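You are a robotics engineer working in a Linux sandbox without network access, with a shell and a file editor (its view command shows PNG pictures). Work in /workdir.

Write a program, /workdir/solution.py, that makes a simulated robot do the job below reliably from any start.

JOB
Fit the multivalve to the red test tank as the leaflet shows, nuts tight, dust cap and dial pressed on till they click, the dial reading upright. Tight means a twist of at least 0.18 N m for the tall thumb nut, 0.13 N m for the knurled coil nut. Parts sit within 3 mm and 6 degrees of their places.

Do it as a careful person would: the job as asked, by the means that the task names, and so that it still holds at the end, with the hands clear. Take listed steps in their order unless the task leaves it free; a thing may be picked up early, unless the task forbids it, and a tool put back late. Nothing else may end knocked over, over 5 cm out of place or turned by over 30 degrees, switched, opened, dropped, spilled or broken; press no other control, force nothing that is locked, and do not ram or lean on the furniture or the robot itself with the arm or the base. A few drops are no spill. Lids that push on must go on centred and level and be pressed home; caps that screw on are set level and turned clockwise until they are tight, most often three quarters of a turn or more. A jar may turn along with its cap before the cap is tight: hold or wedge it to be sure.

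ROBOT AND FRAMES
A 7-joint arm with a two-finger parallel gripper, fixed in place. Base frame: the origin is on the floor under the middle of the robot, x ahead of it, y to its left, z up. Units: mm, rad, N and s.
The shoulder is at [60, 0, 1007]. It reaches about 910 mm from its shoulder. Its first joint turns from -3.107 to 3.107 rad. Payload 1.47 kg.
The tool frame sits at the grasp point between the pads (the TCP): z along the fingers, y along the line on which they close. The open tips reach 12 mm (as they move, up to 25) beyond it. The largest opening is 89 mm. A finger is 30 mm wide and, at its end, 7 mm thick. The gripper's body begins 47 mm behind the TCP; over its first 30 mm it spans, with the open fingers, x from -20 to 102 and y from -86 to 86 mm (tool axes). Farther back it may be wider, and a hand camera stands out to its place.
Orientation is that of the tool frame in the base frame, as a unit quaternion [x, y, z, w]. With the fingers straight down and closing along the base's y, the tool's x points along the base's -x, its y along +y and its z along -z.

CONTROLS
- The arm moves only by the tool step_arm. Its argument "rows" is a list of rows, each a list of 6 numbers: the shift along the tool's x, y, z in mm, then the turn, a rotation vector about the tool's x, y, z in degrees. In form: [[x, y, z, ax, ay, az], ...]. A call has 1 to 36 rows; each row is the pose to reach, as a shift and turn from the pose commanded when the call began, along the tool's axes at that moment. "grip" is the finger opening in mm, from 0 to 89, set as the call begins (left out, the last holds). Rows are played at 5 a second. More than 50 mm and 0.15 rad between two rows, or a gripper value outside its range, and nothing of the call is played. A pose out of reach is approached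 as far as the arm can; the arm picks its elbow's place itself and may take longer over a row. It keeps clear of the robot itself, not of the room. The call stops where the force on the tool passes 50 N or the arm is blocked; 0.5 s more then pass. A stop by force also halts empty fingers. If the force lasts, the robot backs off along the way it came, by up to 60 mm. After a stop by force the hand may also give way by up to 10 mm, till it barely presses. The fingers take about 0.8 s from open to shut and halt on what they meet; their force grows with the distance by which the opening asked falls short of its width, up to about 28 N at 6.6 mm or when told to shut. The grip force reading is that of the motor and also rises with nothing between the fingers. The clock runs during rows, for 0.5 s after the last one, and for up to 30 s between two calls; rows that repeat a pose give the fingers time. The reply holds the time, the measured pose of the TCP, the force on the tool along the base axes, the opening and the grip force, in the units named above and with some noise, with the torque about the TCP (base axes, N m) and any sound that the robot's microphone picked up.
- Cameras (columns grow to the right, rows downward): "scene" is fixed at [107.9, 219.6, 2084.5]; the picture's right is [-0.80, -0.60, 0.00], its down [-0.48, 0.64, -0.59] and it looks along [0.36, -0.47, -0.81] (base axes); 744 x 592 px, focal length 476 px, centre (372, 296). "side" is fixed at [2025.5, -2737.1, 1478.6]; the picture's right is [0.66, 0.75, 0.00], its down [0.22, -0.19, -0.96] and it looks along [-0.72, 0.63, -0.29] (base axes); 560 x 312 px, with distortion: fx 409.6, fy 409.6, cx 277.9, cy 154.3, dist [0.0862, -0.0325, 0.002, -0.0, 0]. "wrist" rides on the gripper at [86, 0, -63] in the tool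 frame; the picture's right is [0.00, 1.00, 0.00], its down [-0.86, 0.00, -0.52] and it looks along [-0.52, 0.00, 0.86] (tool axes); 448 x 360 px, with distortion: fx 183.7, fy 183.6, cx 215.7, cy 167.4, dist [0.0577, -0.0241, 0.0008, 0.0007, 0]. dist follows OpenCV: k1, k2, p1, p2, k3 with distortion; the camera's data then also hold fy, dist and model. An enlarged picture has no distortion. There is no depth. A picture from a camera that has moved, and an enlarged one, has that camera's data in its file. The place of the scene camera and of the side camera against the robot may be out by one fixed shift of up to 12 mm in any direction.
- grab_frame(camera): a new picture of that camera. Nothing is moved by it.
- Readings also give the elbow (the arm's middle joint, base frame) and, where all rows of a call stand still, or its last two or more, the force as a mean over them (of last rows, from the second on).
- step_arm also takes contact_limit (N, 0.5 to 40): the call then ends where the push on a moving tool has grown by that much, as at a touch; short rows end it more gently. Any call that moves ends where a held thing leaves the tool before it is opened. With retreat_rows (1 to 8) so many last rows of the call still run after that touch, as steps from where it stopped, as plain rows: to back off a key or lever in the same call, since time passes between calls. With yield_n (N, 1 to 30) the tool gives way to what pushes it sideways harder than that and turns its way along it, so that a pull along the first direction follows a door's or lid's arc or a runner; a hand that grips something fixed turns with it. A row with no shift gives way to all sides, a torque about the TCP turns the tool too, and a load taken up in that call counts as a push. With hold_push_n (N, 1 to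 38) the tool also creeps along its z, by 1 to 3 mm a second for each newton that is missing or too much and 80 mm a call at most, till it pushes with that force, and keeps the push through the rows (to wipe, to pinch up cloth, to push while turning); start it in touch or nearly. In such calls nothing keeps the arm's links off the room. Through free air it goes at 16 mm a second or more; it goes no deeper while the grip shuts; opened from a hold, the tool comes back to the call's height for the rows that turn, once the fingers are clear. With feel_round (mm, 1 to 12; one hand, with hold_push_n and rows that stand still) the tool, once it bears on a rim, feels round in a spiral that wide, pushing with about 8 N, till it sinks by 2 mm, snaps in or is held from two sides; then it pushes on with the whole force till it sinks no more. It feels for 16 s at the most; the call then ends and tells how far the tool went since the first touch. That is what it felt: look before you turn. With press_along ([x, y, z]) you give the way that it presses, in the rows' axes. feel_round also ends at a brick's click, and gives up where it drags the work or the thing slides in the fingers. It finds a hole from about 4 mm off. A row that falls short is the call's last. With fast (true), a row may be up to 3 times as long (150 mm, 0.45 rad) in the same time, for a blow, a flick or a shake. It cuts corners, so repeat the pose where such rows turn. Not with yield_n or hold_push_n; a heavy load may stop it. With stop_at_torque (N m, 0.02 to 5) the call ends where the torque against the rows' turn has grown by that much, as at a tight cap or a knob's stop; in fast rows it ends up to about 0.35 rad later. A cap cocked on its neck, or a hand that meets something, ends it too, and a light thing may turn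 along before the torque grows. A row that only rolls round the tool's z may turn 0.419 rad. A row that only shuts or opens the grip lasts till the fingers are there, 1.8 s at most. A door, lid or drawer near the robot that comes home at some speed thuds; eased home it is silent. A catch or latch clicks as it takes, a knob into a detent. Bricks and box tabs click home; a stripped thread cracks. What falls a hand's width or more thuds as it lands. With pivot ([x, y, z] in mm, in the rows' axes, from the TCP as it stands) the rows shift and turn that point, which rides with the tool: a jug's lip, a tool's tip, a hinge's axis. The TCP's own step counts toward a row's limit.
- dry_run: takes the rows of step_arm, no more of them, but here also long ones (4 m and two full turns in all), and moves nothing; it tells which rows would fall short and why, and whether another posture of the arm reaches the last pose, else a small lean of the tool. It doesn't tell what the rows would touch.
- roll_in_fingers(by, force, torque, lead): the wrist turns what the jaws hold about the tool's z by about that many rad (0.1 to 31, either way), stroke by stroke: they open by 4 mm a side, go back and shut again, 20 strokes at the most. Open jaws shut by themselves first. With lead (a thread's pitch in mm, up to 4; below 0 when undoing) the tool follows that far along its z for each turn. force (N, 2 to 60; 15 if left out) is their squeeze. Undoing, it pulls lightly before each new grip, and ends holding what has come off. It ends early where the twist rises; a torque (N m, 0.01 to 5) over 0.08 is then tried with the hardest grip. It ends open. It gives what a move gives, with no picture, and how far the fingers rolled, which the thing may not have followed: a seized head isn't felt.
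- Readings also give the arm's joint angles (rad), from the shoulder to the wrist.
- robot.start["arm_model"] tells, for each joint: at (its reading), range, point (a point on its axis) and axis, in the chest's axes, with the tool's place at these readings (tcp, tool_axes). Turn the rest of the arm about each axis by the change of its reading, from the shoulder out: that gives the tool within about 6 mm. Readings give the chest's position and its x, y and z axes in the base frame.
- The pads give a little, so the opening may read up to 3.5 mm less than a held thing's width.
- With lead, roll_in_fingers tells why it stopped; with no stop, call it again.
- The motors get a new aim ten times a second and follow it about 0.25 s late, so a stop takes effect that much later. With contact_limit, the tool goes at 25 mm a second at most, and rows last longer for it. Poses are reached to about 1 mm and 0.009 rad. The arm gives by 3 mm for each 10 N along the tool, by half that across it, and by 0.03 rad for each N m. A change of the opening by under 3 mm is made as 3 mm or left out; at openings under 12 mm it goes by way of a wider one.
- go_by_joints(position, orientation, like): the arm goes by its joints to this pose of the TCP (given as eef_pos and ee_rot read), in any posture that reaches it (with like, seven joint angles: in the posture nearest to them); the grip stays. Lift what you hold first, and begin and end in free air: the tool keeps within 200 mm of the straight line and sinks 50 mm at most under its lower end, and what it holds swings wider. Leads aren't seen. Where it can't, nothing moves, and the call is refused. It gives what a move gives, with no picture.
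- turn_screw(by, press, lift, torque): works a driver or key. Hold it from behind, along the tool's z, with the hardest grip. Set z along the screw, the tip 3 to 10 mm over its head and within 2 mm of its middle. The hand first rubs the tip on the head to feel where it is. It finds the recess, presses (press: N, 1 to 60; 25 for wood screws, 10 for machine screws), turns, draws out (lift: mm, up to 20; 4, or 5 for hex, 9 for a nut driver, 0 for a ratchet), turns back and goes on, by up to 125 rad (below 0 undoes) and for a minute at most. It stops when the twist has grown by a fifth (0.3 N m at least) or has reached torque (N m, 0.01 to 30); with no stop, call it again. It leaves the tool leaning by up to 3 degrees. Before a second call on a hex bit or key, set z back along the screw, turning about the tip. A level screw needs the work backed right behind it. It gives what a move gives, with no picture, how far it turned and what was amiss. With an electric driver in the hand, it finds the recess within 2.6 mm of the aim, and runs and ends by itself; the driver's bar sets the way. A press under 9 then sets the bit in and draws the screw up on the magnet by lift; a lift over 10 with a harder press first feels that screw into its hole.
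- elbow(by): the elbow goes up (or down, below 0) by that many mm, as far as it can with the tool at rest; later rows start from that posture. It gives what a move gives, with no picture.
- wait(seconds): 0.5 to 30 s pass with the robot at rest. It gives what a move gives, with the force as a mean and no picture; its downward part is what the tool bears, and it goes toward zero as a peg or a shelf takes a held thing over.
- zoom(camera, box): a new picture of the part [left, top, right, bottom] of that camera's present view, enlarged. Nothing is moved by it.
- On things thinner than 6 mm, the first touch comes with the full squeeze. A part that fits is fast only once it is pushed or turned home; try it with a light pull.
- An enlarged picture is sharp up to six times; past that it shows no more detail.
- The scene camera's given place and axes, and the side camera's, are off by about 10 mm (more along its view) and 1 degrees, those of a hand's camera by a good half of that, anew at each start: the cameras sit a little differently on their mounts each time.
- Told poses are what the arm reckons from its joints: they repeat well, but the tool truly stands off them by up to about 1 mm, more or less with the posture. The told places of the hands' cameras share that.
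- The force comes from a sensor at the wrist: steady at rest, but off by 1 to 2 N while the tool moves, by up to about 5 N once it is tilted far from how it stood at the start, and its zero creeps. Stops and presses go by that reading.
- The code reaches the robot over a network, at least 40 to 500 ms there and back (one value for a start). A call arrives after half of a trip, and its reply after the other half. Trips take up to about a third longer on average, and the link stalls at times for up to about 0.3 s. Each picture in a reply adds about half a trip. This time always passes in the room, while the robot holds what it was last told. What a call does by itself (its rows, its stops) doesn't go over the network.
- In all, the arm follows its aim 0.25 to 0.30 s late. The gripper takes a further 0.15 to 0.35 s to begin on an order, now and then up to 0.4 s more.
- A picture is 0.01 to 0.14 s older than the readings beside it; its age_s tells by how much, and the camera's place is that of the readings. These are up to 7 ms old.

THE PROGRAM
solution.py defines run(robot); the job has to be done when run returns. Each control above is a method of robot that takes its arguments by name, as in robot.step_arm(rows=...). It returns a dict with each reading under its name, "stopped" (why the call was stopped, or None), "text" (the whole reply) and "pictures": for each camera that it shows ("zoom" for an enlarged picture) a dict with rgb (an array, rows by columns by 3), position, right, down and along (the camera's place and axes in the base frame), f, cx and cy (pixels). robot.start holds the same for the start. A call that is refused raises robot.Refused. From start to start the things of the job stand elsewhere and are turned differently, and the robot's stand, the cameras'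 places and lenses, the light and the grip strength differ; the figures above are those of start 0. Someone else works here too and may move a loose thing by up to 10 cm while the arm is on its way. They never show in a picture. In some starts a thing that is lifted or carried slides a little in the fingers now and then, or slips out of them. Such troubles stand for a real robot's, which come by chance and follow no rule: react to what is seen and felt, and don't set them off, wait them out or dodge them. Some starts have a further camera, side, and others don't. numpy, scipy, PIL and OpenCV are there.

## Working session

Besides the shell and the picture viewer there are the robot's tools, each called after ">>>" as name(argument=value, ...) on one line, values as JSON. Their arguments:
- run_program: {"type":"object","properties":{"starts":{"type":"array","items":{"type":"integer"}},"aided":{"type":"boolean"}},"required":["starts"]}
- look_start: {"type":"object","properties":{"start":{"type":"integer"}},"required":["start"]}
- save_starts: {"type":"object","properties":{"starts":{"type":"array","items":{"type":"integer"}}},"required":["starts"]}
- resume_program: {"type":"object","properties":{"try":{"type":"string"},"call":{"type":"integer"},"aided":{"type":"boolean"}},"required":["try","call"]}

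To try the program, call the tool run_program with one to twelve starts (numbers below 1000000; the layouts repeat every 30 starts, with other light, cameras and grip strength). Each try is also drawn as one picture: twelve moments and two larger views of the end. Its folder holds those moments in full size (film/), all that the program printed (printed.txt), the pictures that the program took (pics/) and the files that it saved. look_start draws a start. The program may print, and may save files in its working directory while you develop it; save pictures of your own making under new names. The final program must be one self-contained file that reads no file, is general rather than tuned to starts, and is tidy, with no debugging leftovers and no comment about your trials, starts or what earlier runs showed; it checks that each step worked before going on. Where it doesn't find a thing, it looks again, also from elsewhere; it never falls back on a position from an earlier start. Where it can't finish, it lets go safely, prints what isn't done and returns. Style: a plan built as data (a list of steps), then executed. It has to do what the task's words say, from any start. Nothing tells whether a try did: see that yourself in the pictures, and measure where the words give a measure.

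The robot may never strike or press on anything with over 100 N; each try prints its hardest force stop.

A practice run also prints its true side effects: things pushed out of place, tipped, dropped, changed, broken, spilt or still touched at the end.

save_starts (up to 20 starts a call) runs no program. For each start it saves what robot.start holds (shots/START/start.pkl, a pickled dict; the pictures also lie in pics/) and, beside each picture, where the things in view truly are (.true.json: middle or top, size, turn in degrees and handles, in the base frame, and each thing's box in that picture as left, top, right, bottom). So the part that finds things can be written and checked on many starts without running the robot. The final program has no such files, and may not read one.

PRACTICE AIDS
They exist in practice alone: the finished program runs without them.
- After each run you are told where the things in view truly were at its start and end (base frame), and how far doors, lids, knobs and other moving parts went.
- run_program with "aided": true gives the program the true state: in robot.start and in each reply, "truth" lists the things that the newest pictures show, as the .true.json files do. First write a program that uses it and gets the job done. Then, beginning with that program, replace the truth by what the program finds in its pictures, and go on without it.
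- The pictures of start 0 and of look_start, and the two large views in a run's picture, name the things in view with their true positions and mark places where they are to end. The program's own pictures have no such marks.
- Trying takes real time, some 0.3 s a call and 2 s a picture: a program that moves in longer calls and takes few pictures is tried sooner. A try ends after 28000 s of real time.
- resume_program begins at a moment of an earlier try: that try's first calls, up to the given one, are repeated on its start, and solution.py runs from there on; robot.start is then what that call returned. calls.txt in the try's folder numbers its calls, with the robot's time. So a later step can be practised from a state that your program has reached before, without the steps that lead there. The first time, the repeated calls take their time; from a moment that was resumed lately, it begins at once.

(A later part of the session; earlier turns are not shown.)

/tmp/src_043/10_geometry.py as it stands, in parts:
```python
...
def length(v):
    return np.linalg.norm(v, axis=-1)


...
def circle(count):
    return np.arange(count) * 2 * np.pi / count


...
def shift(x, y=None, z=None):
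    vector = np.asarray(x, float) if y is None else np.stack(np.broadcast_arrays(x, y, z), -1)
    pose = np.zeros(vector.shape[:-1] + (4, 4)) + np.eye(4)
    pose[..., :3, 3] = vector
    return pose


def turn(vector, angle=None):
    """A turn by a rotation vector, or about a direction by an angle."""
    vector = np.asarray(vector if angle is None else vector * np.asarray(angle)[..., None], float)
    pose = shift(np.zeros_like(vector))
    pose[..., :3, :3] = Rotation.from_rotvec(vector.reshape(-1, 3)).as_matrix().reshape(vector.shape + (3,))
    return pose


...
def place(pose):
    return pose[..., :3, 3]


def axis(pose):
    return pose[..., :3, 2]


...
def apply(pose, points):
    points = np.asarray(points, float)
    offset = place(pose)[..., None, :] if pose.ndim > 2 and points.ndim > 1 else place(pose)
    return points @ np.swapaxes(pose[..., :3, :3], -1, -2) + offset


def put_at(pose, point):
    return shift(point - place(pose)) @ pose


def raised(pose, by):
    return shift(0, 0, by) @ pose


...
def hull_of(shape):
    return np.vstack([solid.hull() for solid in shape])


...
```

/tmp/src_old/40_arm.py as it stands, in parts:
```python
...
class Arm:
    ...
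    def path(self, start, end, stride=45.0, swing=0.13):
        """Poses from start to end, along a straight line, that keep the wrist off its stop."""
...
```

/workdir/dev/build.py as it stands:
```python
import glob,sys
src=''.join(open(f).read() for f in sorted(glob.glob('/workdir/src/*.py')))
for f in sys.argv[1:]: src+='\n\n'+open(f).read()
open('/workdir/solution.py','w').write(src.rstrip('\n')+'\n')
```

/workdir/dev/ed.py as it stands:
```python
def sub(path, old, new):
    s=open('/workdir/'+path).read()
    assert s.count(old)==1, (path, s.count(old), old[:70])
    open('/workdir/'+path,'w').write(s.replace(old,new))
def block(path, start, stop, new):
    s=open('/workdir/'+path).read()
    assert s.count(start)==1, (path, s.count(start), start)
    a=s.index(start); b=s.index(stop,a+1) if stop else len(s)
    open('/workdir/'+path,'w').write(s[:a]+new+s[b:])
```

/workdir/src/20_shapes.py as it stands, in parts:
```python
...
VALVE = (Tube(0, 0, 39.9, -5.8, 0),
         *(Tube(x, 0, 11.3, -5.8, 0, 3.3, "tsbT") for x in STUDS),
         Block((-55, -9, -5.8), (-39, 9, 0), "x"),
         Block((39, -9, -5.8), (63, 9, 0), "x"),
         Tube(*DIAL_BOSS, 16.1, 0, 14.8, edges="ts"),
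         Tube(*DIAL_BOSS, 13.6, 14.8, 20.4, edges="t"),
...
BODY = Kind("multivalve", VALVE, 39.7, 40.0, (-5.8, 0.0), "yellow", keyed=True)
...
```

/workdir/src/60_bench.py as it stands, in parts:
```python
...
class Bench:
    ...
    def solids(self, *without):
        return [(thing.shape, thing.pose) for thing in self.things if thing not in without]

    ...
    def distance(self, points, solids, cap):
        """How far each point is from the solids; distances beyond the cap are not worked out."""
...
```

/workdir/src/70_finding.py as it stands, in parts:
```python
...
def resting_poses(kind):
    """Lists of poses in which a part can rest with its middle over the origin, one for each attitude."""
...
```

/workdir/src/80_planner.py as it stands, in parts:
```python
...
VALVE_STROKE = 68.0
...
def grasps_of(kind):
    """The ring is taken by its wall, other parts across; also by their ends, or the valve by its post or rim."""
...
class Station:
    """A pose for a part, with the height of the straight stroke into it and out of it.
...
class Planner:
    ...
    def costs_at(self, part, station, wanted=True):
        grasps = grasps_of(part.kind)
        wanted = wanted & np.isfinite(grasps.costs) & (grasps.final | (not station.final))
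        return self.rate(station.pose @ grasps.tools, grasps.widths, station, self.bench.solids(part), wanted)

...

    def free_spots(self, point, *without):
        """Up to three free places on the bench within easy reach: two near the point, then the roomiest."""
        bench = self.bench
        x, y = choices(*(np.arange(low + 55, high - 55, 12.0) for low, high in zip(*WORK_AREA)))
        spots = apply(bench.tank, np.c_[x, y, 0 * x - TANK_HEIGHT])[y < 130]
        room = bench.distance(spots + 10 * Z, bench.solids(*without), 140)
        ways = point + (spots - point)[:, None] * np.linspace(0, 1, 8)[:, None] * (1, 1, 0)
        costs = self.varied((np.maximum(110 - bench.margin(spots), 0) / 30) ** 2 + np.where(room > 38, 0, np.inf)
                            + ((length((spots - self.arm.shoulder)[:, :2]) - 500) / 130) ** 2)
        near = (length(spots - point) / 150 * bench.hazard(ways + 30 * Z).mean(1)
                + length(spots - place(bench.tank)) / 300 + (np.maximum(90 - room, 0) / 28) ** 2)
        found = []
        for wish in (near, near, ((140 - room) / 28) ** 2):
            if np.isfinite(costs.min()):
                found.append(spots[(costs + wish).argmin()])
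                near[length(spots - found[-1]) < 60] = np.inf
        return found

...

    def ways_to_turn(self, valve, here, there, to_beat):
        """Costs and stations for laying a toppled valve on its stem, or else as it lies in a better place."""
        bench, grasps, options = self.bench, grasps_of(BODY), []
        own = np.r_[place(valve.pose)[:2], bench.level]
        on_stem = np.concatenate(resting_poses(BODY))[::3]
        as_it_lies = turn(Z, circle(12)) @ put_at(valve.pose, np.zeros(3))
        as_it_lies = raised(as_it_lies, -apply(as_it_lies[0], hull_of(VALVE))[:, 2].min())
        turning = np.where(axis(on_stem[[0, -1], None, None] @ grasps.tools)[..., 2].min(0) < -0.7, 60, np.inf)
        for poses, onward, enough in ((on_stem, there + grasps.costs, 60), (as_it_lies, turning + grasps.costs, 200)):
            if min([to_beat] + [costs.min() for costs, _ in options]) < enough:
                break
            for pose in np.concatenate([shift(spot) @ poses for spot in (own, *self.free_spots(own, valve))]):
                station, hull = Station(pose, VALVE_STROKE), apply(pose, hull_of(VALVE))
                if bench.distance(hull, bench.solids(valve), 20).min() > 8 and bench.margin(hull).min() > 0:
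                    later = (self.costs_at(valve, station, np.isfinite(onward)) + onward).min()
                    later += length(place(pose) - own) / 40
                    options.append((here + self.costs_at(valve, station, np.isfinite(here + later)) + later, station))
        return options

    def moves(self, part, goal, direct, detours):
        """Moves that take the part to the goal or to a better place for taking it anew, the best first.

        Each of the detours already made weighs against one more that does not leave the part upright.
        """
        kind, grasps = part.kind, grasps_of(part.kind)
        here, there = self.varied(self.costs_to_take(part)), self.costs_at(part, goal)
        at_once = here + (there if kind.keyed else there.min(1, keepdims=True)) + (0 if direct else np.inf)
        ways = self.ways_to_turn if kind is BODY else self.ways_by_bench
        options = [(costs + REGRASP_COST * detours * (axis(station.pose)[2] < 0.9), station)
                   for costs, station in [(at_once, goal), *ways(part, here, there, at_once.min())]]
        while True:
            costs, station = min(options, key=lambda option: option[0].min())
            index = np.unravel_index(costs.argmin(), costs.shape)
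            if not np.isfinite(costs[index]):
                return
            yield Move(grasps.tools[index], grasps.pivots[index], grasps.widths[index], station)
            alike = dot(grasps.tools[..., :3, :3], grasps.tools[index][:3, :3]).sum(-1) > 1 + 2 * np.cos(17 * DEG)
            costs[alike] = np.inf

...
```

View /workdir/runs/059_start334/film.png

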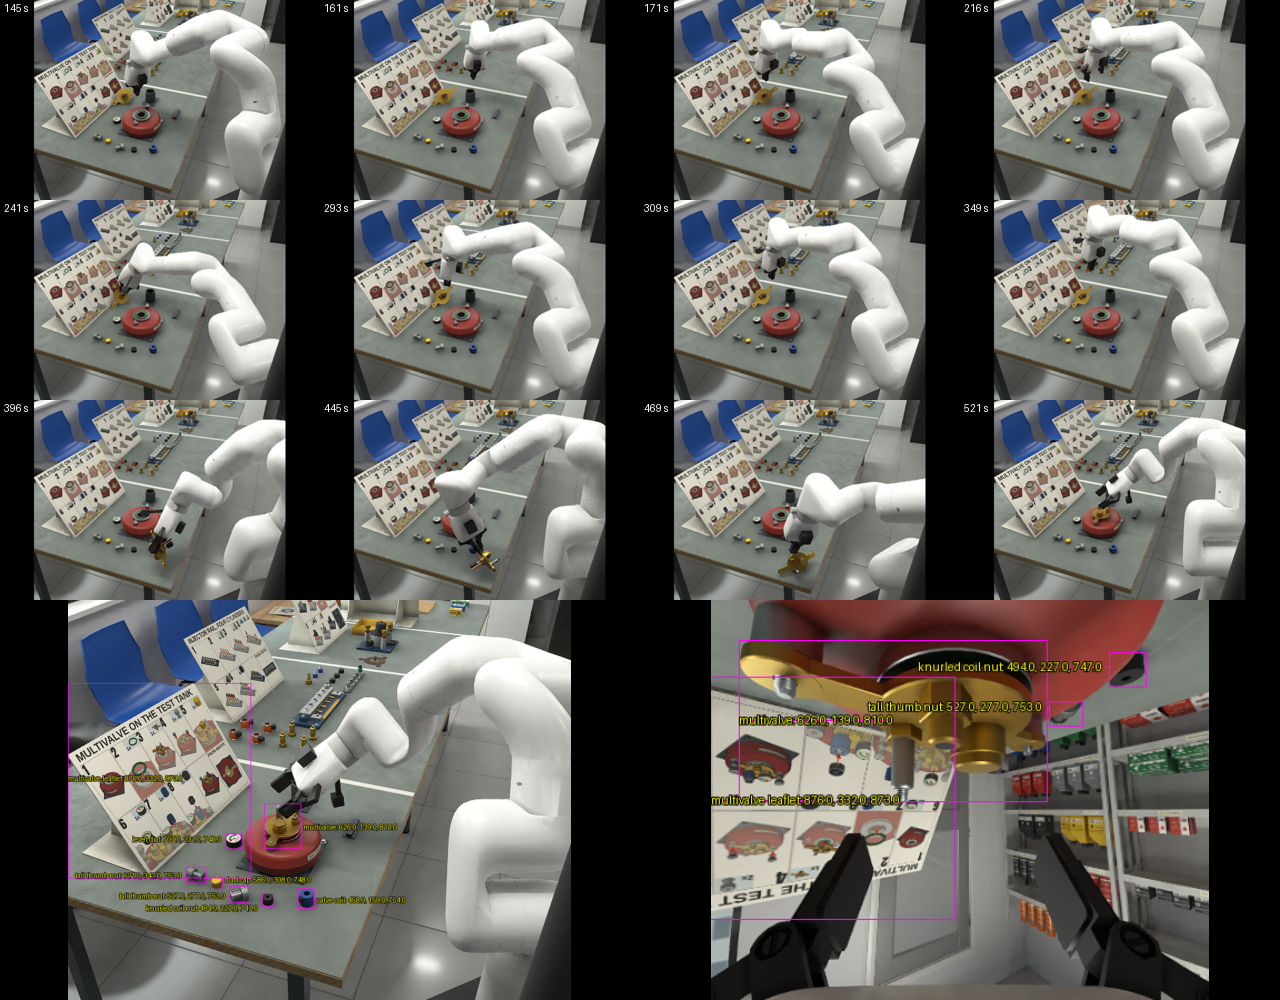

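```bash
cd /workdir && python3 - <<'E'
import sys; sys.path.insert(0,'dev')
from ed import sub
sub('src/80_planner.py','''    def free_spots(self, point, *without):
        """Up to three free places on the bench within easy reach: two near the point, then the roomiest."""''','''    def free_spots(self, point, *without, count=3):
        """Free places on the bench within easy reach: some near the point, then the roomiest."""''')
sub('src/80_planner.py','''        for wish in (near, near, ((140 - room) / 28) ** 2):
            if np.isfinite(costs.min()):''','''        for wish in (*[near] * (count - 1), ((140 - room) / 28) ** 2):
            if np.isfinite((costs + wish).min()):''')
old=open('src/80_planner.py').read()
a=old.index('    def ways_to_turn'); b=old.index('    def moves')
new='''    def ways_to_turn(self, valve, here, there, to_beat):
        """Costs and stations for laying a toppled valve on its stem, or else as it lies in a better place."""
        bench, grasps, options = self.bench, grasps_of(BODY), []
        own = np.r_[place(valve.pose)[:2], bench.level]
        on_stem = np.concatenate(resting_poses(BODY))[::3]
        as_it_lies = turn(Z, circle(12)) @ put_at(valve.pose, np.zeros(3))
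        as_it_lies = raised(as_it_lies, -apply(as_it_lies[0], hull_of(VALVE))[:, 2].min())
        turning = np.where(axis(on_stem[[0, -1], None, None] @ grasps.tools)[..., 2].min(0) < -0.7, 60, np.inf)
        for poses, onward, enough in ((on_stem, there + grasps.costs, 60), (as_it_lies, turning + grasps.costs, 200)):
            if min([to_beat] + [costs.min() for costs, _ in options]) < enough:
                break
            spots = np.array([own, *self.free_spots(own, valve, count=8)])
            for pose in np.concatenate(shift(spots[:, None]) @ poses):
                station, hull = Station(pose, VALVE_STROKE), apply(pose, hull_of(VALVE))
                margin = bench.margin(hull).min()
                if margin < 0 or bench.distance(hull, bench.solids(valve), 20).min() < 8:
                    continue
                costs = here + self.costs_at(valve, station, np.isfinite(here))
                if np.isfinite(costs.min()):
                    later = (self.costs_at(valve, station, np.isfinite(onward)) + onward).min()
                    options.append((costs + later + length(place(pose) - own) / 40 + max(12 - margin / 5, 0), station))
        return options

'''
open('src/80_planner.py','w').write(old[:a]+new+old[b:])
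E
python3 dev/t35.py | tail -18; cat dev/drop.py
```

```text
2.9650580883026123
117.7 [129. 119. -38.] [-0.14 -0.78 -0.61]
120.9 [225. -61. -38.] [-0.14 -0.78 -0.61]
127.9 [ 237. -133.  -38.] [-0.14 -0.78 -0.61]
128.0 [  57. -145.  -38.] [ 0.75  0.27 -0.61]
128.8 [  57. -145.  -38.] [ 0.51  0.61 -0.61]
129.3 [ 237. -133.  -38.] [ 0.51  0.61 -0.61]
130.0 [  57. -145.  -38.] [ 0.14  0.78 -0.61]
132.4 [  57. -145.  -38.] [-0.27  0.75 -0.61]
then 1.9035280699302117
54.7 [129. 119. -34.] [-0.   -0.86  0.52] 5.8 [-0.5   0.87  0.  ] [35.45 -9.5  -2.9 ]
54.7 [129. 119. -34.] [-0.   -0.86  0.52] 5.8 [-0.5   0.87  0.  ] [35.45 -9.5  -2.9 ]
62.9 [-87. 119. -34.] [-0.43 -0.74  0.52] 5.8 [-0.5   0.87  0.  ] [35.45 -9.5  -2.9 ]
67.8 [225. -61. -34.] [-0.43 -0.74  0.52] 5.8 [-0.5   0.87  0.  ] [36.7 -0.  -2.9]
69.7 [ 237. -133.  -34.] [-0.74 -0.43  0.52] 5.8 [-0.5   0.87  0.  ] [35.45 -9.5  -2.9 ]
69.7 [ 237. -133.  -34.] [-0.43 -0.74  0.52] 5.8 [-0.5   0.87  0.  ] [35.45 -9.5  -2.9 ]
71.6 [129. 119. -34.] [-0.43 -0.74  0.52] 5.8 [-0.71  0.71  0.  ] [35.45 -9.5  -2.9 ]
71.6 [129. 119. -34.] [-0.43 -0.74  0.52] 5.8 [-0.71  0.71  0.  ] [35.45 -9.5  -2.9 ]
# dev only: lets parts fall part of the way through their first carry to the seat
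_travel2=Bench.travel
_D={'done':set()}
DROPS=('thumb nut','dust cap','dial','coil','coil nut'); END=8
def travel(self,end,load=None):
    f=_T['fitter']; kind=f.hand.part.kind if load is not None else None
    if kind and kind.name in DROPS and kind not in _D['done'] and f.hand.move.station.final:
        arm=self.arm; way=self.route(arm.aim,end,arm.opening,self.solids(),load)
        if way:
            _D['done'].add(kind)
            pts=np.array([place(p@f.hand.held) for p in way]); s=np.r_[0,np.cumsum(length(np.diff(pts,axis=0)))]
            rng=np.random.default_rng(int(abs(_T['start0']['eef_pos'][0]*10+_T['start0']['eef_pos'][1]*1000))+SALT*(kind is not BODY)*len(_D['done']))
            over=np.flatnonzero((length((pts-place(self.tank))[:,:2])<75)&(length((pts-pts[-1])[:,:2])>8))
            k=int(np.searchsorted(s,rng.uniform(0.05,0.95)*s[-1])) if kind is BODY else int(rng.choice(over)) if len(over) else len(way)-1
            arm.follow(way[:k+1])
            with suppress(Dropped): arm.grip(89 if kind is BODY else arm.opening+10)
            arm.call('wait',seconds=2.0)
            _T['robot'].grab_frame(camera='wrist'); tr=_T['robot'].log[-1][2].get('truth') or []
            t=[(apply(inverse(self.tank),np.array(o['centre'])).round().tolist(),o['tilt']) for o in tr if o['name'].endswith(kind.name)]
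            note('DROP',kind.name,apply(inverse(self.tank),pts[k]).round(),'->',t)
            arm.go([raised(arm.aim,30)])
            raise Dropped('induced')
    return _travel2(self,end,load)
Bench.travel=travel
SALT=1
_attempt2=Fitter.attempt
def attempt(self,step):
    if PLAN.index(step)>=END: raise SystemError('end')
    return _attempt2(self,step)
Fitter.attempt=attempt
```

```bash
cd /workdir && sed -i "s/^DROPS=.*/DROPS=('multivalve',); END=2/" dev/drop.py && python3 dev/build.py dev/rec.py dev/trace.py dev/drop.py && sed -n 80,140p dev/trace.py
```

```text
        things=[(next(k for k,v in globals().items() if v is t.shape),t.pose,t.kind and t.kind.name) for t in self.bench.things],
        mounted={PLAN.index(k):self.bench.things.index(v) for k,v in self.mounted.items()},seen=self.scout.seen.copy())
    pickle.dump(st,open('state%d.pkl'%PLAN.index(step),'wb'))
    return _attempt(self,step)
Fitter.attempt=attempt
_ff=Scout.find_fallen
def find_fallen(self,kind,centre):
    t=time.time(); k0=len(_T['robot'].log); solids=[(next(k for k,v in globals().items() if v is a),b) for a,b in self.bench.solids()]
    _T['fits']=[]; o=_ff(self,kind,centre)
    _T.setdefault('fallen',[]).append(dict(kind=kind.name,centre=centre,calls=[k for k in range(k0,len(_T['robot'].log)) if _T['robot'].log[k][0]=='zoom'],solids=solids))
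    note('  fallen',kind.name,['%.2f/%d'%(f.quality,f.count) for f in _T['fits']],o and (apply(inverse(self.bench.tank),o.middle).round(),round(between(axis(o.pose),Z)/DEG),terr(o.shape,o.pose)),'%.0f s'%(time.time()-t)); return o
Scout.find_fallen=find_fallen
_fitf=fit_fallen
def fit_fallen(*a):
    f=_fitf(*a); _T['fits'].append(f); return f
_over=Scout.overview
def overview(self):
    _T['fitter']=type('F',(),{'bench':self.bench})(); _over(self)
Scout.overview=overview
_run=run
def resume(robot,folder,index):
    st=pickle.load(open('/workdir/runs/%s/state%d.pkl'%(folder,index),'rb')); now=robot.start; robot.start=_T['start0']=st['first']
    f=Fitter.__new__(Fitter); f.arm=arm=Arm(robot); f.eye=eye=Eye(robot,arm); eye.mount[:]=st['mount']
    if 'eef_pos' in now: arm._take(now)
    else: arm._take(robot.wait(seconds=0.5))
    arm.aim=st['aim']; f.bench=bench=Bench(arm,st['tank']); kinds={k.name:k for k in SMALL_KINDS+(BODY,HOLDER)}
    bench.things=[Thing(globals()[n],p,kinds.get(k)) for n,p,k in st['things']]
    f.mounted={PLAN[k]:bench.things[v] for k,v in st['mounted'].items()}; f.base=f.mounted.get(PLAN[1],bench.things[0]); f.stray=None; f.clearings=iter(range(7)); f.mishaps=(Setback,robot.Refused); f.run_down=set()
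    f.scout=Scout(arm,eye,bench,[s.kind for s in PLAN[index:]]); f.scout.seen=st['seen']; f.planner=Planner(arm,bench); f.hand=Hand(arm,eye,bench,f.planner); _T['fitter']=f
    for step in PLAN[index:RESUME[2] if len(RESUME)>2 else None]:
        if not f.attempt(step): break
RESUME=None
def run(robot):
    robot=_T['robot']=Rec(robot); _T['start0']=robot.start
    try: _run(robot) if RESUME is None else resume(robot,*RESUME[:2])
    except SystemError as e: print("Not ok",e)
    except Exception: print("Not ok:",traceback.format_exc()[-600:])
    finally: note('end real %.0f'%(time.time()-_T['t0'])); robot.dump(); pickle.dump(dict(looks=_T['looks'],fallen=_T.get('fallen',[]),mount=_T['fitter'].eye.mount if hasattr(_T['fitter'],'eye') else None),open('meta.pkl','wb'))
```

>>> run_program(starts=[210,211,212,213,214,215,216,217,218,219,220,221], aided=true)

```text
start 210: the program ran to its end; ended at 452 s after 219 calls; force stops 0; side effects: none; picture: runs/060_start210/film.png
truly, at the start (base frame, mm): seal ring middle [746.0, -152.0, 753.0], turned -45.0 degrees; multivalve middle [908.0, -88.0, 799.0], turned -45.0 degrees; valve coil middle [575.0, 217.0, 754.0], turned 79.0 degrees; tall thumb nut middle [773.0, -60.0, 753.0], turned 175.0 degrees; tall thumb nut middle [595.0, 118.0, 753.0], turned -162.0 degrees; dust cap middle [450.0, 61.0, 748.0], turned -84.0 degrees; level dial middle [644.0, 150.0, 748.0], turned 41.0 degrees; knurled coil nut middle [576.0, 6.0, 747.0], turned -159.0 degrees
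truly, at the end (base frame, mm): seal ring middle [728.0, 34.0, 812.0], turned -46.0 degrees; multivalve middle [861.0, -19.0, 786.0], turned -19.0 degrees; valve coil middle [575.0, 217.0, 754.0], turned 79.0 degrees; tall thumb nut middle [649.0, -90.0, 752.0], turned 21.0 degrees; tall thumb nut middle [595.0, 118.0, 753.0], turned -162.0 degrees; dust cap middle [450.0, 61.0, 748.0], turned -84.0 degrees; level dial middle [644.0, 150.0, 748.0], turned 41.0 degrees; knurled coil nut middle [576.0, 6.0, 747.0], turned -159.0 degrees; multivalve leaflet middle [964.0, 112.0, 873.0], turned -38.0 degrees
Not done: multivalve on the studs, first thumb nut tight, second thumb nut tight, dust cap clicked on, dial clicked on upright, coil on its post, coil nut tight

start 211: the program ran to its end; ended at 718 s after 318 calls; force stops 0; side effects: none; picture: runs/060_start211/film.png
truly, at the start (base frame, mm): seal ring middle [677.0, -79.0, 753.0], turned -36.0 degrees; multivalve middle [837.0, -17.0, 799.0], turned -45.0 degrees; valve coil middle [570.0, 202.0, 754.0], turned -118.0 degrees; tall thumb nut middle [603.0, 264.0, 753.0], turned -180.0 degrees; tall thumb nut middle [571.0, -66.0, 753.0], turned 98.0 degrees; dust cap middle [785.0, -73.0, 748.0], turned 60.0 degrees; level dial middle [513.0, 48.0, 748.0], turned 108.0 degrees; knurled coil nut middle [760.0, -173.0, 747.0], turned 81.0 degrees
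truly, at the end (base frame, mm): seal ring middle [658.0, 107.0, 812.0], turned -78.0 degrees; multivalve middle [661.0, 103.0, 810.0], turned -45.0 degrees; valve coil middle [570.0, 202.0, 754.0], turned -118.0 degrees; tall thumb nut middle [603.0, 264.0, 753.0], turned -180.0 degrees; tall thumb nut middle [571.0, -66.0, 753.0], turned 98.0 degrees; dust cap middle [785.0, -73.0, 748.0], turned 60.0 degrees; level dial middle [513.0, 48.0, 748.0], turned 108.0 degrees; knurled coil nut middle [760.0, -173.0, 747.0], turned 81.0 degrees; multivalve leaflet middle [898.0, 255.0, 873.0], turned -41.0 degrees
Not ok end

start 212: the program ran to its end; ended at 299 s after 147 calls; force stops 0; side effects: none; picture: runs/060_start212/film.png
truly, at the start (base frame, mm): seal ring middle [537.0, 475.0, 753.0], turned -2.0 degrees; multivalve middle [604.0, 630.0, 799.0], turned 0.0 degrees; valve coil middle [258.0, 538.0, 754.0], turned -51.0 degrees; tall thumb nut middle [331.0, 698.0, 753.0], turned -165.0 degrees; tall thumb nut middle [392.0, 439.0, 753.0], turned -111.0 degrees; dust cap middle [183.0, 448.0, 748.0], turned 125.0 degrees; level dial middle [452.0, 488.0, 748.0], turned -5.0 degrees; knurled coil nut middle [491.0, 564.0, 747.0], turned 66.0 degrees
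truly, at the end (base frame, mm): seal ring middle [390.0, 590.0, 812.0], turned -80.0 degrees; multivalve middle [394.0, 589.0, 810.0], turned 0.0 degrees; valve coil middle [258.0, 538.0, 754.0], turned -51.0 degrees; tall thumb nut middle [331.0, 698.0, 753.0], turned -165.0 degrees; tall thumb nut middle [392.0, 439.0, 753.0], turned -111.0 degrees; dust cap middle [183.0, 448.0, 748.0], turned 125.0 degrees; level dial middle [452.0, 488.0, 748.0], turned -5.0 degrees; knurled coil nut middle [520.0, 553.0, 747.0], turned 65.0 degrees; multivalve leaflet middle [353.0, 883.0, 873.0], turned -10.0 degrees
Not ok end

start 213: the program ran to its end; ended at 728 s after 347 calls; force stops 0; side effects: none; picture: runs/060_start213/film.png
truly, at the start (base frame, mm): seal ring middle [675.0, -152.0, 753.0], turned -45.0 degrees; multivalve middle [837.0, -88.0, 799.0], turned -45.0 degrees; valve coil middle [670.0, 249.0, 754.0], turned 45.0 degrees; tall thumb nut middle [443.0, 142.0, 753.0], turned 20.0 degrees; tall thumb nut middle [452.0, 53.0, 753.0], turned -34.0 degrees; dust cap middle [605.0, 153.0, 748.0], turned 131.0 degrees; level dial middle [779.0, -173.0, 748.0], turned -137.0 degrees; knurled coil nut middle [516.0, 89.0, 747.0], turned 22.0 degrees
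truly, at the end (base frame, mm): seal ring middle [658.0, 35.0, 812.0], turned -49.0 degrees; multivalve middle [661.0, 32.0, 810.0], turned -45.0 degrees; valve coil middle [670.0, 249.0, 754.0], turned 45.0 degrees; tall thumb nut middle [443.0, 142.0, 753.0], turned 20.0 degrees; tall thumb nut middle [452.0, 53.0, 753.0], turned -34.0 degrees; level dial middle [779.0, -173.0, 748.0], turned -137.0 degrees; knurled coil nut middle [516.0, 89.0, 747.0], turned 22.0 degrees; multivalve leaflet middle [941.0, 166.0, 873.0], turned -38.0 degrees
Not ok end

start 214: the program ran to its end; ended at 793 s after 371 calls; force stops 0; side effects: none; picture: runs/060_start214/film.png
truly, at the start (base frame, mm): seal ring middle [635.0, -46.0, 753.0], turned -46.0 degrees; multivalve middle [802.0, 18.0, 799.0], turned -45.0 degrees; valve coil middle [458.0, 159.0, 754.0], turned 13.0 degrees; tall thumb nut middle [527.0, 277.0, 753.0], turned 89.0 degrees; tall thumb nut middle [622.0, 342.0, 753.0], turned -141.0 degrees; dust cap middle [586.0, 308.0, 748.0], turned -178.0 degrees; level dial middle [708.0, 231.0, 748.0], turned -45.0 degrees; knurled coil nut middle [494.0, 227.0, 747.0], turned 142.0 degrees
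truly, at the end (base frame, mm): seal ring middle [622.0, 140.0, 812.0], turned -45.0 degrees; multivalve middle [625.0, 139.0, 810.0], turned -45.0 degrees; valve coil middle [458.0, 159.0, 754.0], turned 13.0 degrees; tall thumb nut middle [527.0, 277.0, 753.0], turned 89.0 degrees; tall thumb nut middle [622.0, 342.0, 753.0], turned -141.0 degrees; dust cap middle [586.0, 308.0, 748.0], turned -178.0 degrees; level dial middle [708.0, 231.0, 748.0], turned -45.0 degrees; knurled coil nut middle [494.0, 227.0, 747.0], turned 142.0 degrees; multivalve leaflet middle [893.0, 335.0, 873.0], turned -46.0 degrees
Not ok end

start 215: the program ran to its end; ended at 587 s after 280 calls; force stops 0; side effects: none; picture: runs/060_start215/film.png
truly, at the start (base frame, mm): seal ring middle [677.0, 23.0, 753.0], turned -4.0 degrees; multivalve middle [754.0, 180.0, 799.0], turned 0.0 degrees; valve coil middle [574.0, 287.0, 754.0], turned -11.0 degrees; tall thumb nut middle [389.0, 243.0, 753.0], turned -124.0 degrees; tall thumb nut middle [600.0, -27.0, 753.0], turned -109.0 degrees; dust cap middle [764.0, -3.0, 748.0], turned -132.0 degrees; level dial middle [462.0, 9.0, 748.0], turned 16.0 degrees; knurled coil nut middle [410.0, 76.0, 747.0], turned 1.0 degrees
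truly, at the end (base frame, mm): seal ring middle [540.0, 139.0, 812.0], turned -8.0 degrees; multivalve middle [380.0, -26.0, 770.0], turned -82.0 degrees; valve coil middle [574.0, 287.0, 754.0], turned -11.0 degrees; tall thumb nut middle [389.0, 243.0, 753.0], turned -124.0 degrees; tall thumb nut middle [600.0, -27.0, 753.0], turned -109.0 degrees; dust cap middle [764.0, -3.0, 748.0], turned -132.0 degrees; level dial middle [455.0, 6.0, 748.0], turned 27.0 degrees; multivalve leaflet middle [550.0, 448.0, 873.0], turned -2.0 degrees
Not done: multivalve on the studs, first thumb nut tight, second thumb nut tight, dust cap clicked on, dial clicked on upright, coil on its post, coil nut tight

start 216: the program ran to its end; ended at 678 s after 301 calls; force stops 0; side effects: none; picture: runs/060_start216/film.png
truly, at the start (base frame, mm): seal ring middle [708.0, -120.0, 753.0], turned -42.0 degrees; multivalve middle [873.0, -52.0, 799.0], turned -45.0 degrees; valve coil middle [442.0, 104.0, 754.0], turned -22.0 degrees; tall thumb nut middle [619.0, 209.0, 753.0], turned -180.0 degrees; tall thumb nut middle [529.0, 197.0, 753.0], turned 167.0 degrees; dust cap middle [553.0, 138.0, 748.0], turned 128.0 degrees; level dial middle [531.0, -24.0, 748.0], turned 119.0 degrees; knurled coil nut middle [464.0, 191.0, 747.0], turned -112.0 degrees
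truly, at the end (base frame, mm): seal ring middle [693.0, 70.0, 812.0], turned -39.0 degrees; multivalve middle [696.0, 68.0, 810.0], turned -45.0 degrees; valve coil middle [442.0, 104.0, 754.0], turned -22.0 degrees; tall thumb nut middle [619.0, 209.0, 753.0], turned -180.0 degrees; tall thumb nut middle [529.0, 197.0, 753.0], turned 167.0 degrees; dust cap middle [553.0, 138.0, 748.0], turned 128.0 degrees; level dial middle [531.0, -24.0, 748.0], turned 119.0 degrees; knurled coil nut middle [464.0, 191.0, 747.0], turned -112.0 degrees; multivalve leaflet middle [942.0, 305.0, 873.0], turned -38.0 degrees
Not ok end

start 217: the program ran to its end; ended at 2849 s after 1058 calls; force stops 0; side effects: none; picture: runs/060_start217/film.png
truly, at the start (base frame, mm): seal ring middle [585.0, 370.0, 753.0], turned 0.0 degrees; multivalve middle [654.0, 530.0, 799.0], turned 0.0 degrees; valve coil middle [541.0, 538.0, 754.0], turned -171.0 degrees; tall thumb nut middle [305.0, 419.0, 753.0], turned -22.0 degrees; dust cap middle [243.0, 356.0, 748.0], turned -147.0 degrees; level dial middle [300.0, 488.0, 748.0], turned 7.0 degrees; knurled coil nut middle [252.0, 458.0, 747.0], turned 91.0 degrees
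truly, at the end (base frame, mm): seal ring middle [441.0, 490.0, 812.0], turned 0.0 degrees; multivalve middle [409.0, 301.0, 774.0], turned 58.0 degrees; valve coil middle [664.0, 455.0, 754.0], turned -157.0 degrees; tall thumb nut middle [246.0, 606.0, 753.0], turned -90.0 degrees; tall thumb nut middle [305.0, 419.0, 753.0], turned -22.0 degrees; dust cap middle [243.0, 356.0, 748.0], turned -147.0 degrees; level dial middle [300.0, 488.0, 748.0], turned 7.0 degrees; knurled coil nut middle [252.0, 458.0, 747.0], turned 91.0 degrees; multivalve leaflet middle [547.0, 786.0, 873.0], turned 5.0 degrees
Not done: multivalve on the studs, first thumb nut tight, second thumb nut tight, dust cap clicked on, dial clicked on upright, coil on its post, coil nut tight

start 218: the program ran to its end; ended at 523 s after 240 calls; force stops 0; side effects: none; picture: runs/060_start218/film.png
truly, at the start (base frame, mm): seal ring middle [746.0, -152.0, 753.0], turned -45.0 degrees; multivalve middle [908.0, -88.0, 799.0], turned -45.0 degrees; valve coil middle [592.0, 187.0, 754.0], turned 26.0 degrees; tall thumb nut middle [602.0, 103.0, 753.0], turned 138.0 degrees; tall thumb nut middle [679.0, -173.0, 753.0], turned 42.0 degrees; dust cap middle [586.0, -55.0, 748.0], turned 163.0 degrees; level dial middle [657.0, 234.0, 748.0], turned -78.0 degrees; knurled coil nut middle [811.0, -123.0, 747.0], turned -10.0 degrees
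truly, at the end (base frame, mm): seal ring middle [729.0, 35.0, 812.0], turned -45.0 degrees; multivalve middle [870.0, 3.0, 791.0], turned -2.0 degrees; valve coil middle [592.0, 187.0, 754.0], turned 26.0 degrees; tall thumb nut middle [602.0, 103.0, 753.0], turned 138.0 degrees; tall thumb nut middle [679.0, -173.0, 753.0], turned 42.0 degrees; dust cap middle [586.0, -55.0, 748.0], turned 163.0 degrees; level dial middle [657.0, 234.0, 748.0], turned -78.0 degrees; knurled coil nut middle [811.0, -123.0, 747.0], turned -10.0 degrees; multivalve leaflet middle [974.0, 236.0, 873.0], turned -62.0 degrees
Not done: multivalve on the studs, first thumb nut tight, second thumb nut tight, dust cap clicked on, dial clicked on upright, coil on its post, coil nut tight

start 219: the program ran to its end; ended at 597 s after 260 calls; force stops 0; side effects: none; picture: runs/060_start219/film.png
truly, at the start (base frame, mm): seal ring middle [635.0, 170.0, 753.0], turned 0.0 degrees; multivalve middle [704.0, 330.0, 799.0], turned 0.0 degrees; valve coil middle [381.0, 166.0, 754.0], turned -69.0 degrees; tall thumb nut middle [273.0, 169.0, 753.0], turned 69.0 degrees; tall thumb nut middle [496.0, 131.0, 753.0], turned -1.0 degrees; dust cap middle [600.0, 95.0, 748.0], turned 14.0 degrees; level dial middle [545.0, 381.0, 750.0], turned 133.0 degrees; knurled coil nut middle [543.0, 159.0, 747.0], turned -156.0 degrees
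truly, at the end (base frame, mm): multivalve middle [494.0, 290.0, 810.0], turned 0.0 degrees; valve coil middle [381.0, 166.0, 754.0], turned -69.0 degrees; tall thumb nut middle [273.0, 169.0, 753.0], turned 69.0 degrees; tall thumb nut middle [496.0, 131.0, 753.0], turned -1.0 degrees; knurled coil nut middle [543.0, 159.0, 747.0], turned -156.0 degrees; multivalve leaflet middle [556.0, 575.0, 873.0], turned 10.0 degrees
Not ok end

start 220: the program ran to its end; ended at 242 s after 121 calls; force stops 0; side effects: none; picture: runs/060_start220/film.png
truly, at the start (base frame, mm): seal ring middle [425.0, 162.0, 753.0], turned -44.0 degrees; multivalve middle [590.0, 231.0, 799.0], turned -45.0 degrees; valve coil middle [228.0, 362.0, 754.0], turned -168.0 degrees; tall thumb nut middle [250.0, 435.0, 753.0], turned 175.0 degrees; tall thumb nut middle [549.0, 410.0, 753.0], turned -56.0 degrees; dust cap middle [369.0, 213.0, 748.0], turned -80.0 degrees; level dial middle [172.0, 420.0, 748.0], turned 39.0 degrees; knurled coil nut middle [349.0, 481.0, 747.0], turned 105.0 degrees
truly, at the end (base frame, mm): multivalve middle [413.0, 351.0, 810.0], turned -45.0 degrees; valve coil middle [228.0, 362.0, 754.0], turned -168.0 degrees; tall thumb nut middle [250.0, 435.0, 753.0], turned 175.0 degrees; tall thumb nut middle [549.0, 410.0, 753.0], turned -56.0 degrees; dust cap middle [369.0, 213.0, 748.0], turned -80.0 degrees; level dial middle [172.0, 420.0, 748.0], turned 39.0 degrees; knurled coil nut middle [349.0, 481.0, 747.0], turned 105.0 degrees; multivalve leaflet middle [622.0, 543.0, 873.0], turned -41.0 degrees
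Not ok end

start 221: the program ran to its end; ended at 745 s after 341 calls; force stops 0; side effects: none; picture: runs/060_start221/film.png
truly, at the start (base frame, mm): seal ring middle [485.0, 420.0, 753.0], turned 0.0 degrees; multivalve middle [554.0, 580.0, 799.0], turned 0.0 degrees; valve coil middle [162.0, 675.0, 754.0], turned -133.0 degrees; tall thumb nut middle [217.0, 566.0, 753.0], turned -176.0 degrees; tall thumb nut middle [157.0, 588.0, 753.0], turned -138.0 degrees; dust cap middle [187.0, 453.0, 748.0], turned -35.0 degrees; level dial middle [488.0, 487.0, 748.0], turned 9.0 degrees; knurled coil nut middle [176.0, 383.0, 747.0], turned -118.0 degrees
truly, at the end (base frame, mm): seal ring middle [341.0, 540.0, 812.0], turned 0.0 degrees; multivalve middle [429.0, 720.0, 770.0], turned -113.0 degrees; valve coil middle [162.0, 675.0, 754.0], turned -133.0 degrees; tall thumb nut middle [217.0, 566.0, 753.0], turned -176.0 degrees; tall thumb nut middle [157.0, 588.0, 753.0], turned -138.0 degrees; dust cap middle [187.0, 453.0, 748.0], turned -35.0 degrees; level dial middle [488.0, 487.0, 748.0], turned 9.0 degrees; knurled coil nut middle [176.0, 383.0, 747.0], turned -118.0 degrees; multivalve leaflet middle [297.0, 860.0, 873.0], turned 2.0 degrees
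Not done: multivalve on the studs, first thumb nut tight, second thumb nut tight, dust cap clicked on, dial clicked on upright, coil on its post, coil nut tight
```

```bash
cd /workdir && python3 dev/build.py && grep -c "induced" solution.py; for s in 210 215 218 221; do echo "=== $s"; sed -n '/DROP/,$p' runs/060_start$s/trace.txt | grep -v " see \| base \|visit\|trim\|lower False" | cut -c1-170 | uniq | awk '!(/no way to take/ && c++>1)' | head -45; done
```

```text
0
=== 210
[100 t194] DROP multivalve [115.  70.  67.] -> [([131.0, 56.0, -23.0], 146)]
Setback: induced.
[120 t222]   fallen multivalve ['0.70/744'] (array([133.,  56., -24.]), 146, '') 219 s
Setback: there is no way to take the multivalve.
Not done: multivalve on the studs, first thumb nut tight, second thumb nut tight, dust cap clicked on, dial clicked on upright, coil on its post, coil nut tight
[219 t452] end real 1092
=== 215
[70 t168] DROP multivalve [ 0.  0. 93.] -> [([-160.0, -166.0, -40.0], 59)]
Setback: induced.
[79 t186]   call go_by_joints {}  [ 521.3  132.1 1106.2] [ 0.  -0.2  0.3]
[92 t212]   fallen multivalve ['0.35/1401'] (array([-158., -168.,  -33.]), 61, '') 304 s
[103 t250] take multivalve [-158, -168] lean 41 w79 -> goal
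[108 t265]   reach_round q0.30 n434 [1.6 0.3 0.3 0.2 1.  0.4] 
Setback: the multivalve is no longer where it was seen.
[116 t276] take multivalve [-158, -168] lean 41 w79 -> goal
[121 t287]   reach_round q0.35 n434 [ 0.7  1.9  2.6 -0.3 -1.   1. ] 
Setback: the multivalve is no longer where it was seen.
[128 t298] take multivalve [-158, -167] lean 42 w79 -> goal
[133 t310]   reach_round q0.32 n434 [ 0.5  1.1  2.1 -0.3 -0.1  0.9] 
Setback: the multivalve is no longer where it was seen.
[139 t320] take multivalve [-158, -168] lean 42 w79 -> goal
[144 t330]   reach_round q0.31 n434 [ 0.2  1.2  2.1 -0.2  0.2  1. ] 
Setback: the multivalve is no longer where it was seen.
[151 t341] take multivalve [-158, -168] lean 35 w79 -> goal
[156 t352]   reach_round q0.34 n450 [ 0.2  1.1  1.6 -0.2 -0.8  0.6] 
Setback: the multivalve is no longer where it was seen.
[162 t362] take multivalve [-158, -167] lean 42 w79 -> goal
[167 t372]   reach_round q0.32 n435 [1.5 0.  0.6 0.2 1.5 0.5] 
Setback: the multivalve is no longer where it was seen.
[173 t382] take multivalve [-158, -168] lean 41 w79 -> goal
[178 t393]   reach_round q0.34 n435 [-0.4  1.3  1.8 -0.  -1.   0.2] 
Setback: the multivalve is no longer where it was seen.
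[184 t403] take multivalve [-158, -168] lean 42 w79 -> goal
[189 t413]   reach_round q0.34 n434 [-0.2  0.9  1.5 -0.2 -0.8  0.1] 
Setback: the multivalve is no longer where it was seen.
[195 t424] take multivalve [-158, -168] lean 36 w79 -> goal
[200 t434]   reach_round q0.34 n450 [ 0.2  1.1  1.6 -0.2 -1.   0.3] 
Setback: the multivalve is no longer where it was seen.
[206 t443] take multivalve [-158, -168] lean 35 w79 -> goal
[211 t454]   reach_round q0.35 n450 [ 0.5  1.8  1.9 -0.2 -1.   0.7] 
Setback: the multivalve is no longer where it was seen.
[217 t464] take multivalve [-158, -168] lean 42 w79 -> goal
[222 t474]   reach_round q0.37 n435 [ 0.2  0.8  1.4  0.2 -1.5  0.1] 
Setback: the multivalve is no longer where it was seen.
[228 t484] take multivalve [-158, -168] lean 42 w79 -> goal
[233 t494]   reach_round q0.36 n434 [ 0.7  1.4  1.9  0.  -0.7  0.6] 
Setback: the multivalve is no longer where it was seen.
[239 t505] take multivalve [-158, -168] lean 42 w79 -> goal
[244 t515]   reach_round q0.35 n435 [-0.4  1.4  1.9 -0.2 -0.9  0.6] 
Setback: the multivalve is no longer where it was seen.
[250 t525] take multivalve [-158, -168] lean 42 w79 -> goal
[255 t536]   reach_round q0.37 n434 [ 0.8  1.3  1.4 -0.1 -0.6  0.4] 
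=== 218
[96 t189] DROP multivalve [98. 74. 68.] -> [([123.0, 77.0, -19.0], 5)]
Setback: induced.
[116 t216]   fallen multivalve ['0.34/884'] None 297 s
[140 t292]   fallen multivalve ['0.49/918'] (array([125.,  77.,  -3.]), 176, '') 166 s
Setback: there is no way to take the multivalve.
Not done: multivalve on the studs, first thumb nut tight, second thumb nut tight, dust cap clicked on, dial clicked on upright, coil on its post, coil nut tight
[240 t523] end real 1297
=== 221
[72 t138] DROP multivalve [23. 23. 93.] -> [([89.0, 182.0, -39.0], 59)]
Setback: induced.
[116 t189]   fallen multivalve ['0.37/898'] (array([104., 172., -27.]), 124, '') 248 s
[121 t221] take multivalve [103, 173] lean 35 w12 -> ([237, -133], 1)
[121 t221]   no way 0.0
[121 t221] take multivalve [103, 173] lean 35 w12 -> ([237, -133], 1)
[121 t221]   no way 0.0
[121 t221] take multivalve [103, 173] lean 40 w12 -> ([-39, -169], 1)
[126 t235]   reach_round q0.45 n287 [ 0.8 -0.5 -0.4  0.  -0.1 -1.3] 
Setback: the multivalve is no longer where it was seen.
[130 t249]   call go_by_joints {}  [ 261.   435.9 1106.8] [ 0.1 -1.   0.1]
[146 t271]   fallen multivalve ['0.50/789'] (array([102., 175., -32.]), 121, '') 175 s
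[152 t306] take multivalve [101, 175] lean 40 w12 -> ([-207, -25], 1)
[152 t306]   no way 0.0
[152 t306] take multivalve [101, 175] lean 29 w12 -> ([237, -133], 1)
[152 t306]   no way 0.0
[152 t306] take multivalve [101, 175] lean 34 w12 -> ([237, -133], 1)
[152 t306]   no way 0.0
[152 t306] take multivalve [101, 175] lean 46 w12 -> ([237, -133], 1)
[152 t306]   no way 0.0
[152 t306] take multivalve [101, 175] lean 34 w12 -> ([-207, -25], 1)
[152 t306]   no way 0.0
[152 t306] take multivalve [101, 175] lean 34 w12 -> ([-207, -25], 1)
[152 t306]   no way 0.0
[152 t306] take multivalve [101, 175] lean 46 w12 -> ([-207, -25], 1)
[152 t306]   no way 0.0
[152 t306] take multivalve [101, 175] lean 46 w12 -> ([237, -133], 1)
[152 t306]   no way 0.0
[152 t306] take multivalve [101, 175] lean 34 w12 -> ([-39, -169], 1)
[157 t319]   reach_round q0.59 n252 [ 0.1 -0.4 -0.7  0.2  0.4  1.2] 
[159 t324]   lower True left [-3.38 -8.97 26.59] dF [-1.1  0.6 -0.6]
Setback: something is in the way to the multivalve.
[177 t347]   fallen multivalve ['0.38/812'] (array([105., 171., -28.]), 131, '') 181 s
[196 t395]   fallen multivalve ['0.39/792'] (array([104., 172., -30.]), 127, '') 119 s
[202 t429] take multivalve [103, 172] lean 34 w12 -> ([237, -133], 1)
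[202 t429]   no way 0.0
[202 t429] take multivalve [103, 172] lean 34 w12 -> ([237, -133], 1)
[202 t429]   no way 0.0
[202 t429] take multivalve [103, 172] lean 39 w12 -> ([-39, -169], 1)
[202 t429]   no way 0.0
[202 t429] take multivalve [103, 172] lean 34 w12 -> ([225, -61], 1)
[202 t429]   no way 0.0
[202 t429] take multivalve [103, 172] lean 34 w12 -> ([225, -61], 1)
[202 t429]   no way 0.0
[202 t429] take multivalve [103, 172] lean 50 w12 -> ([237, -133], 1)
```

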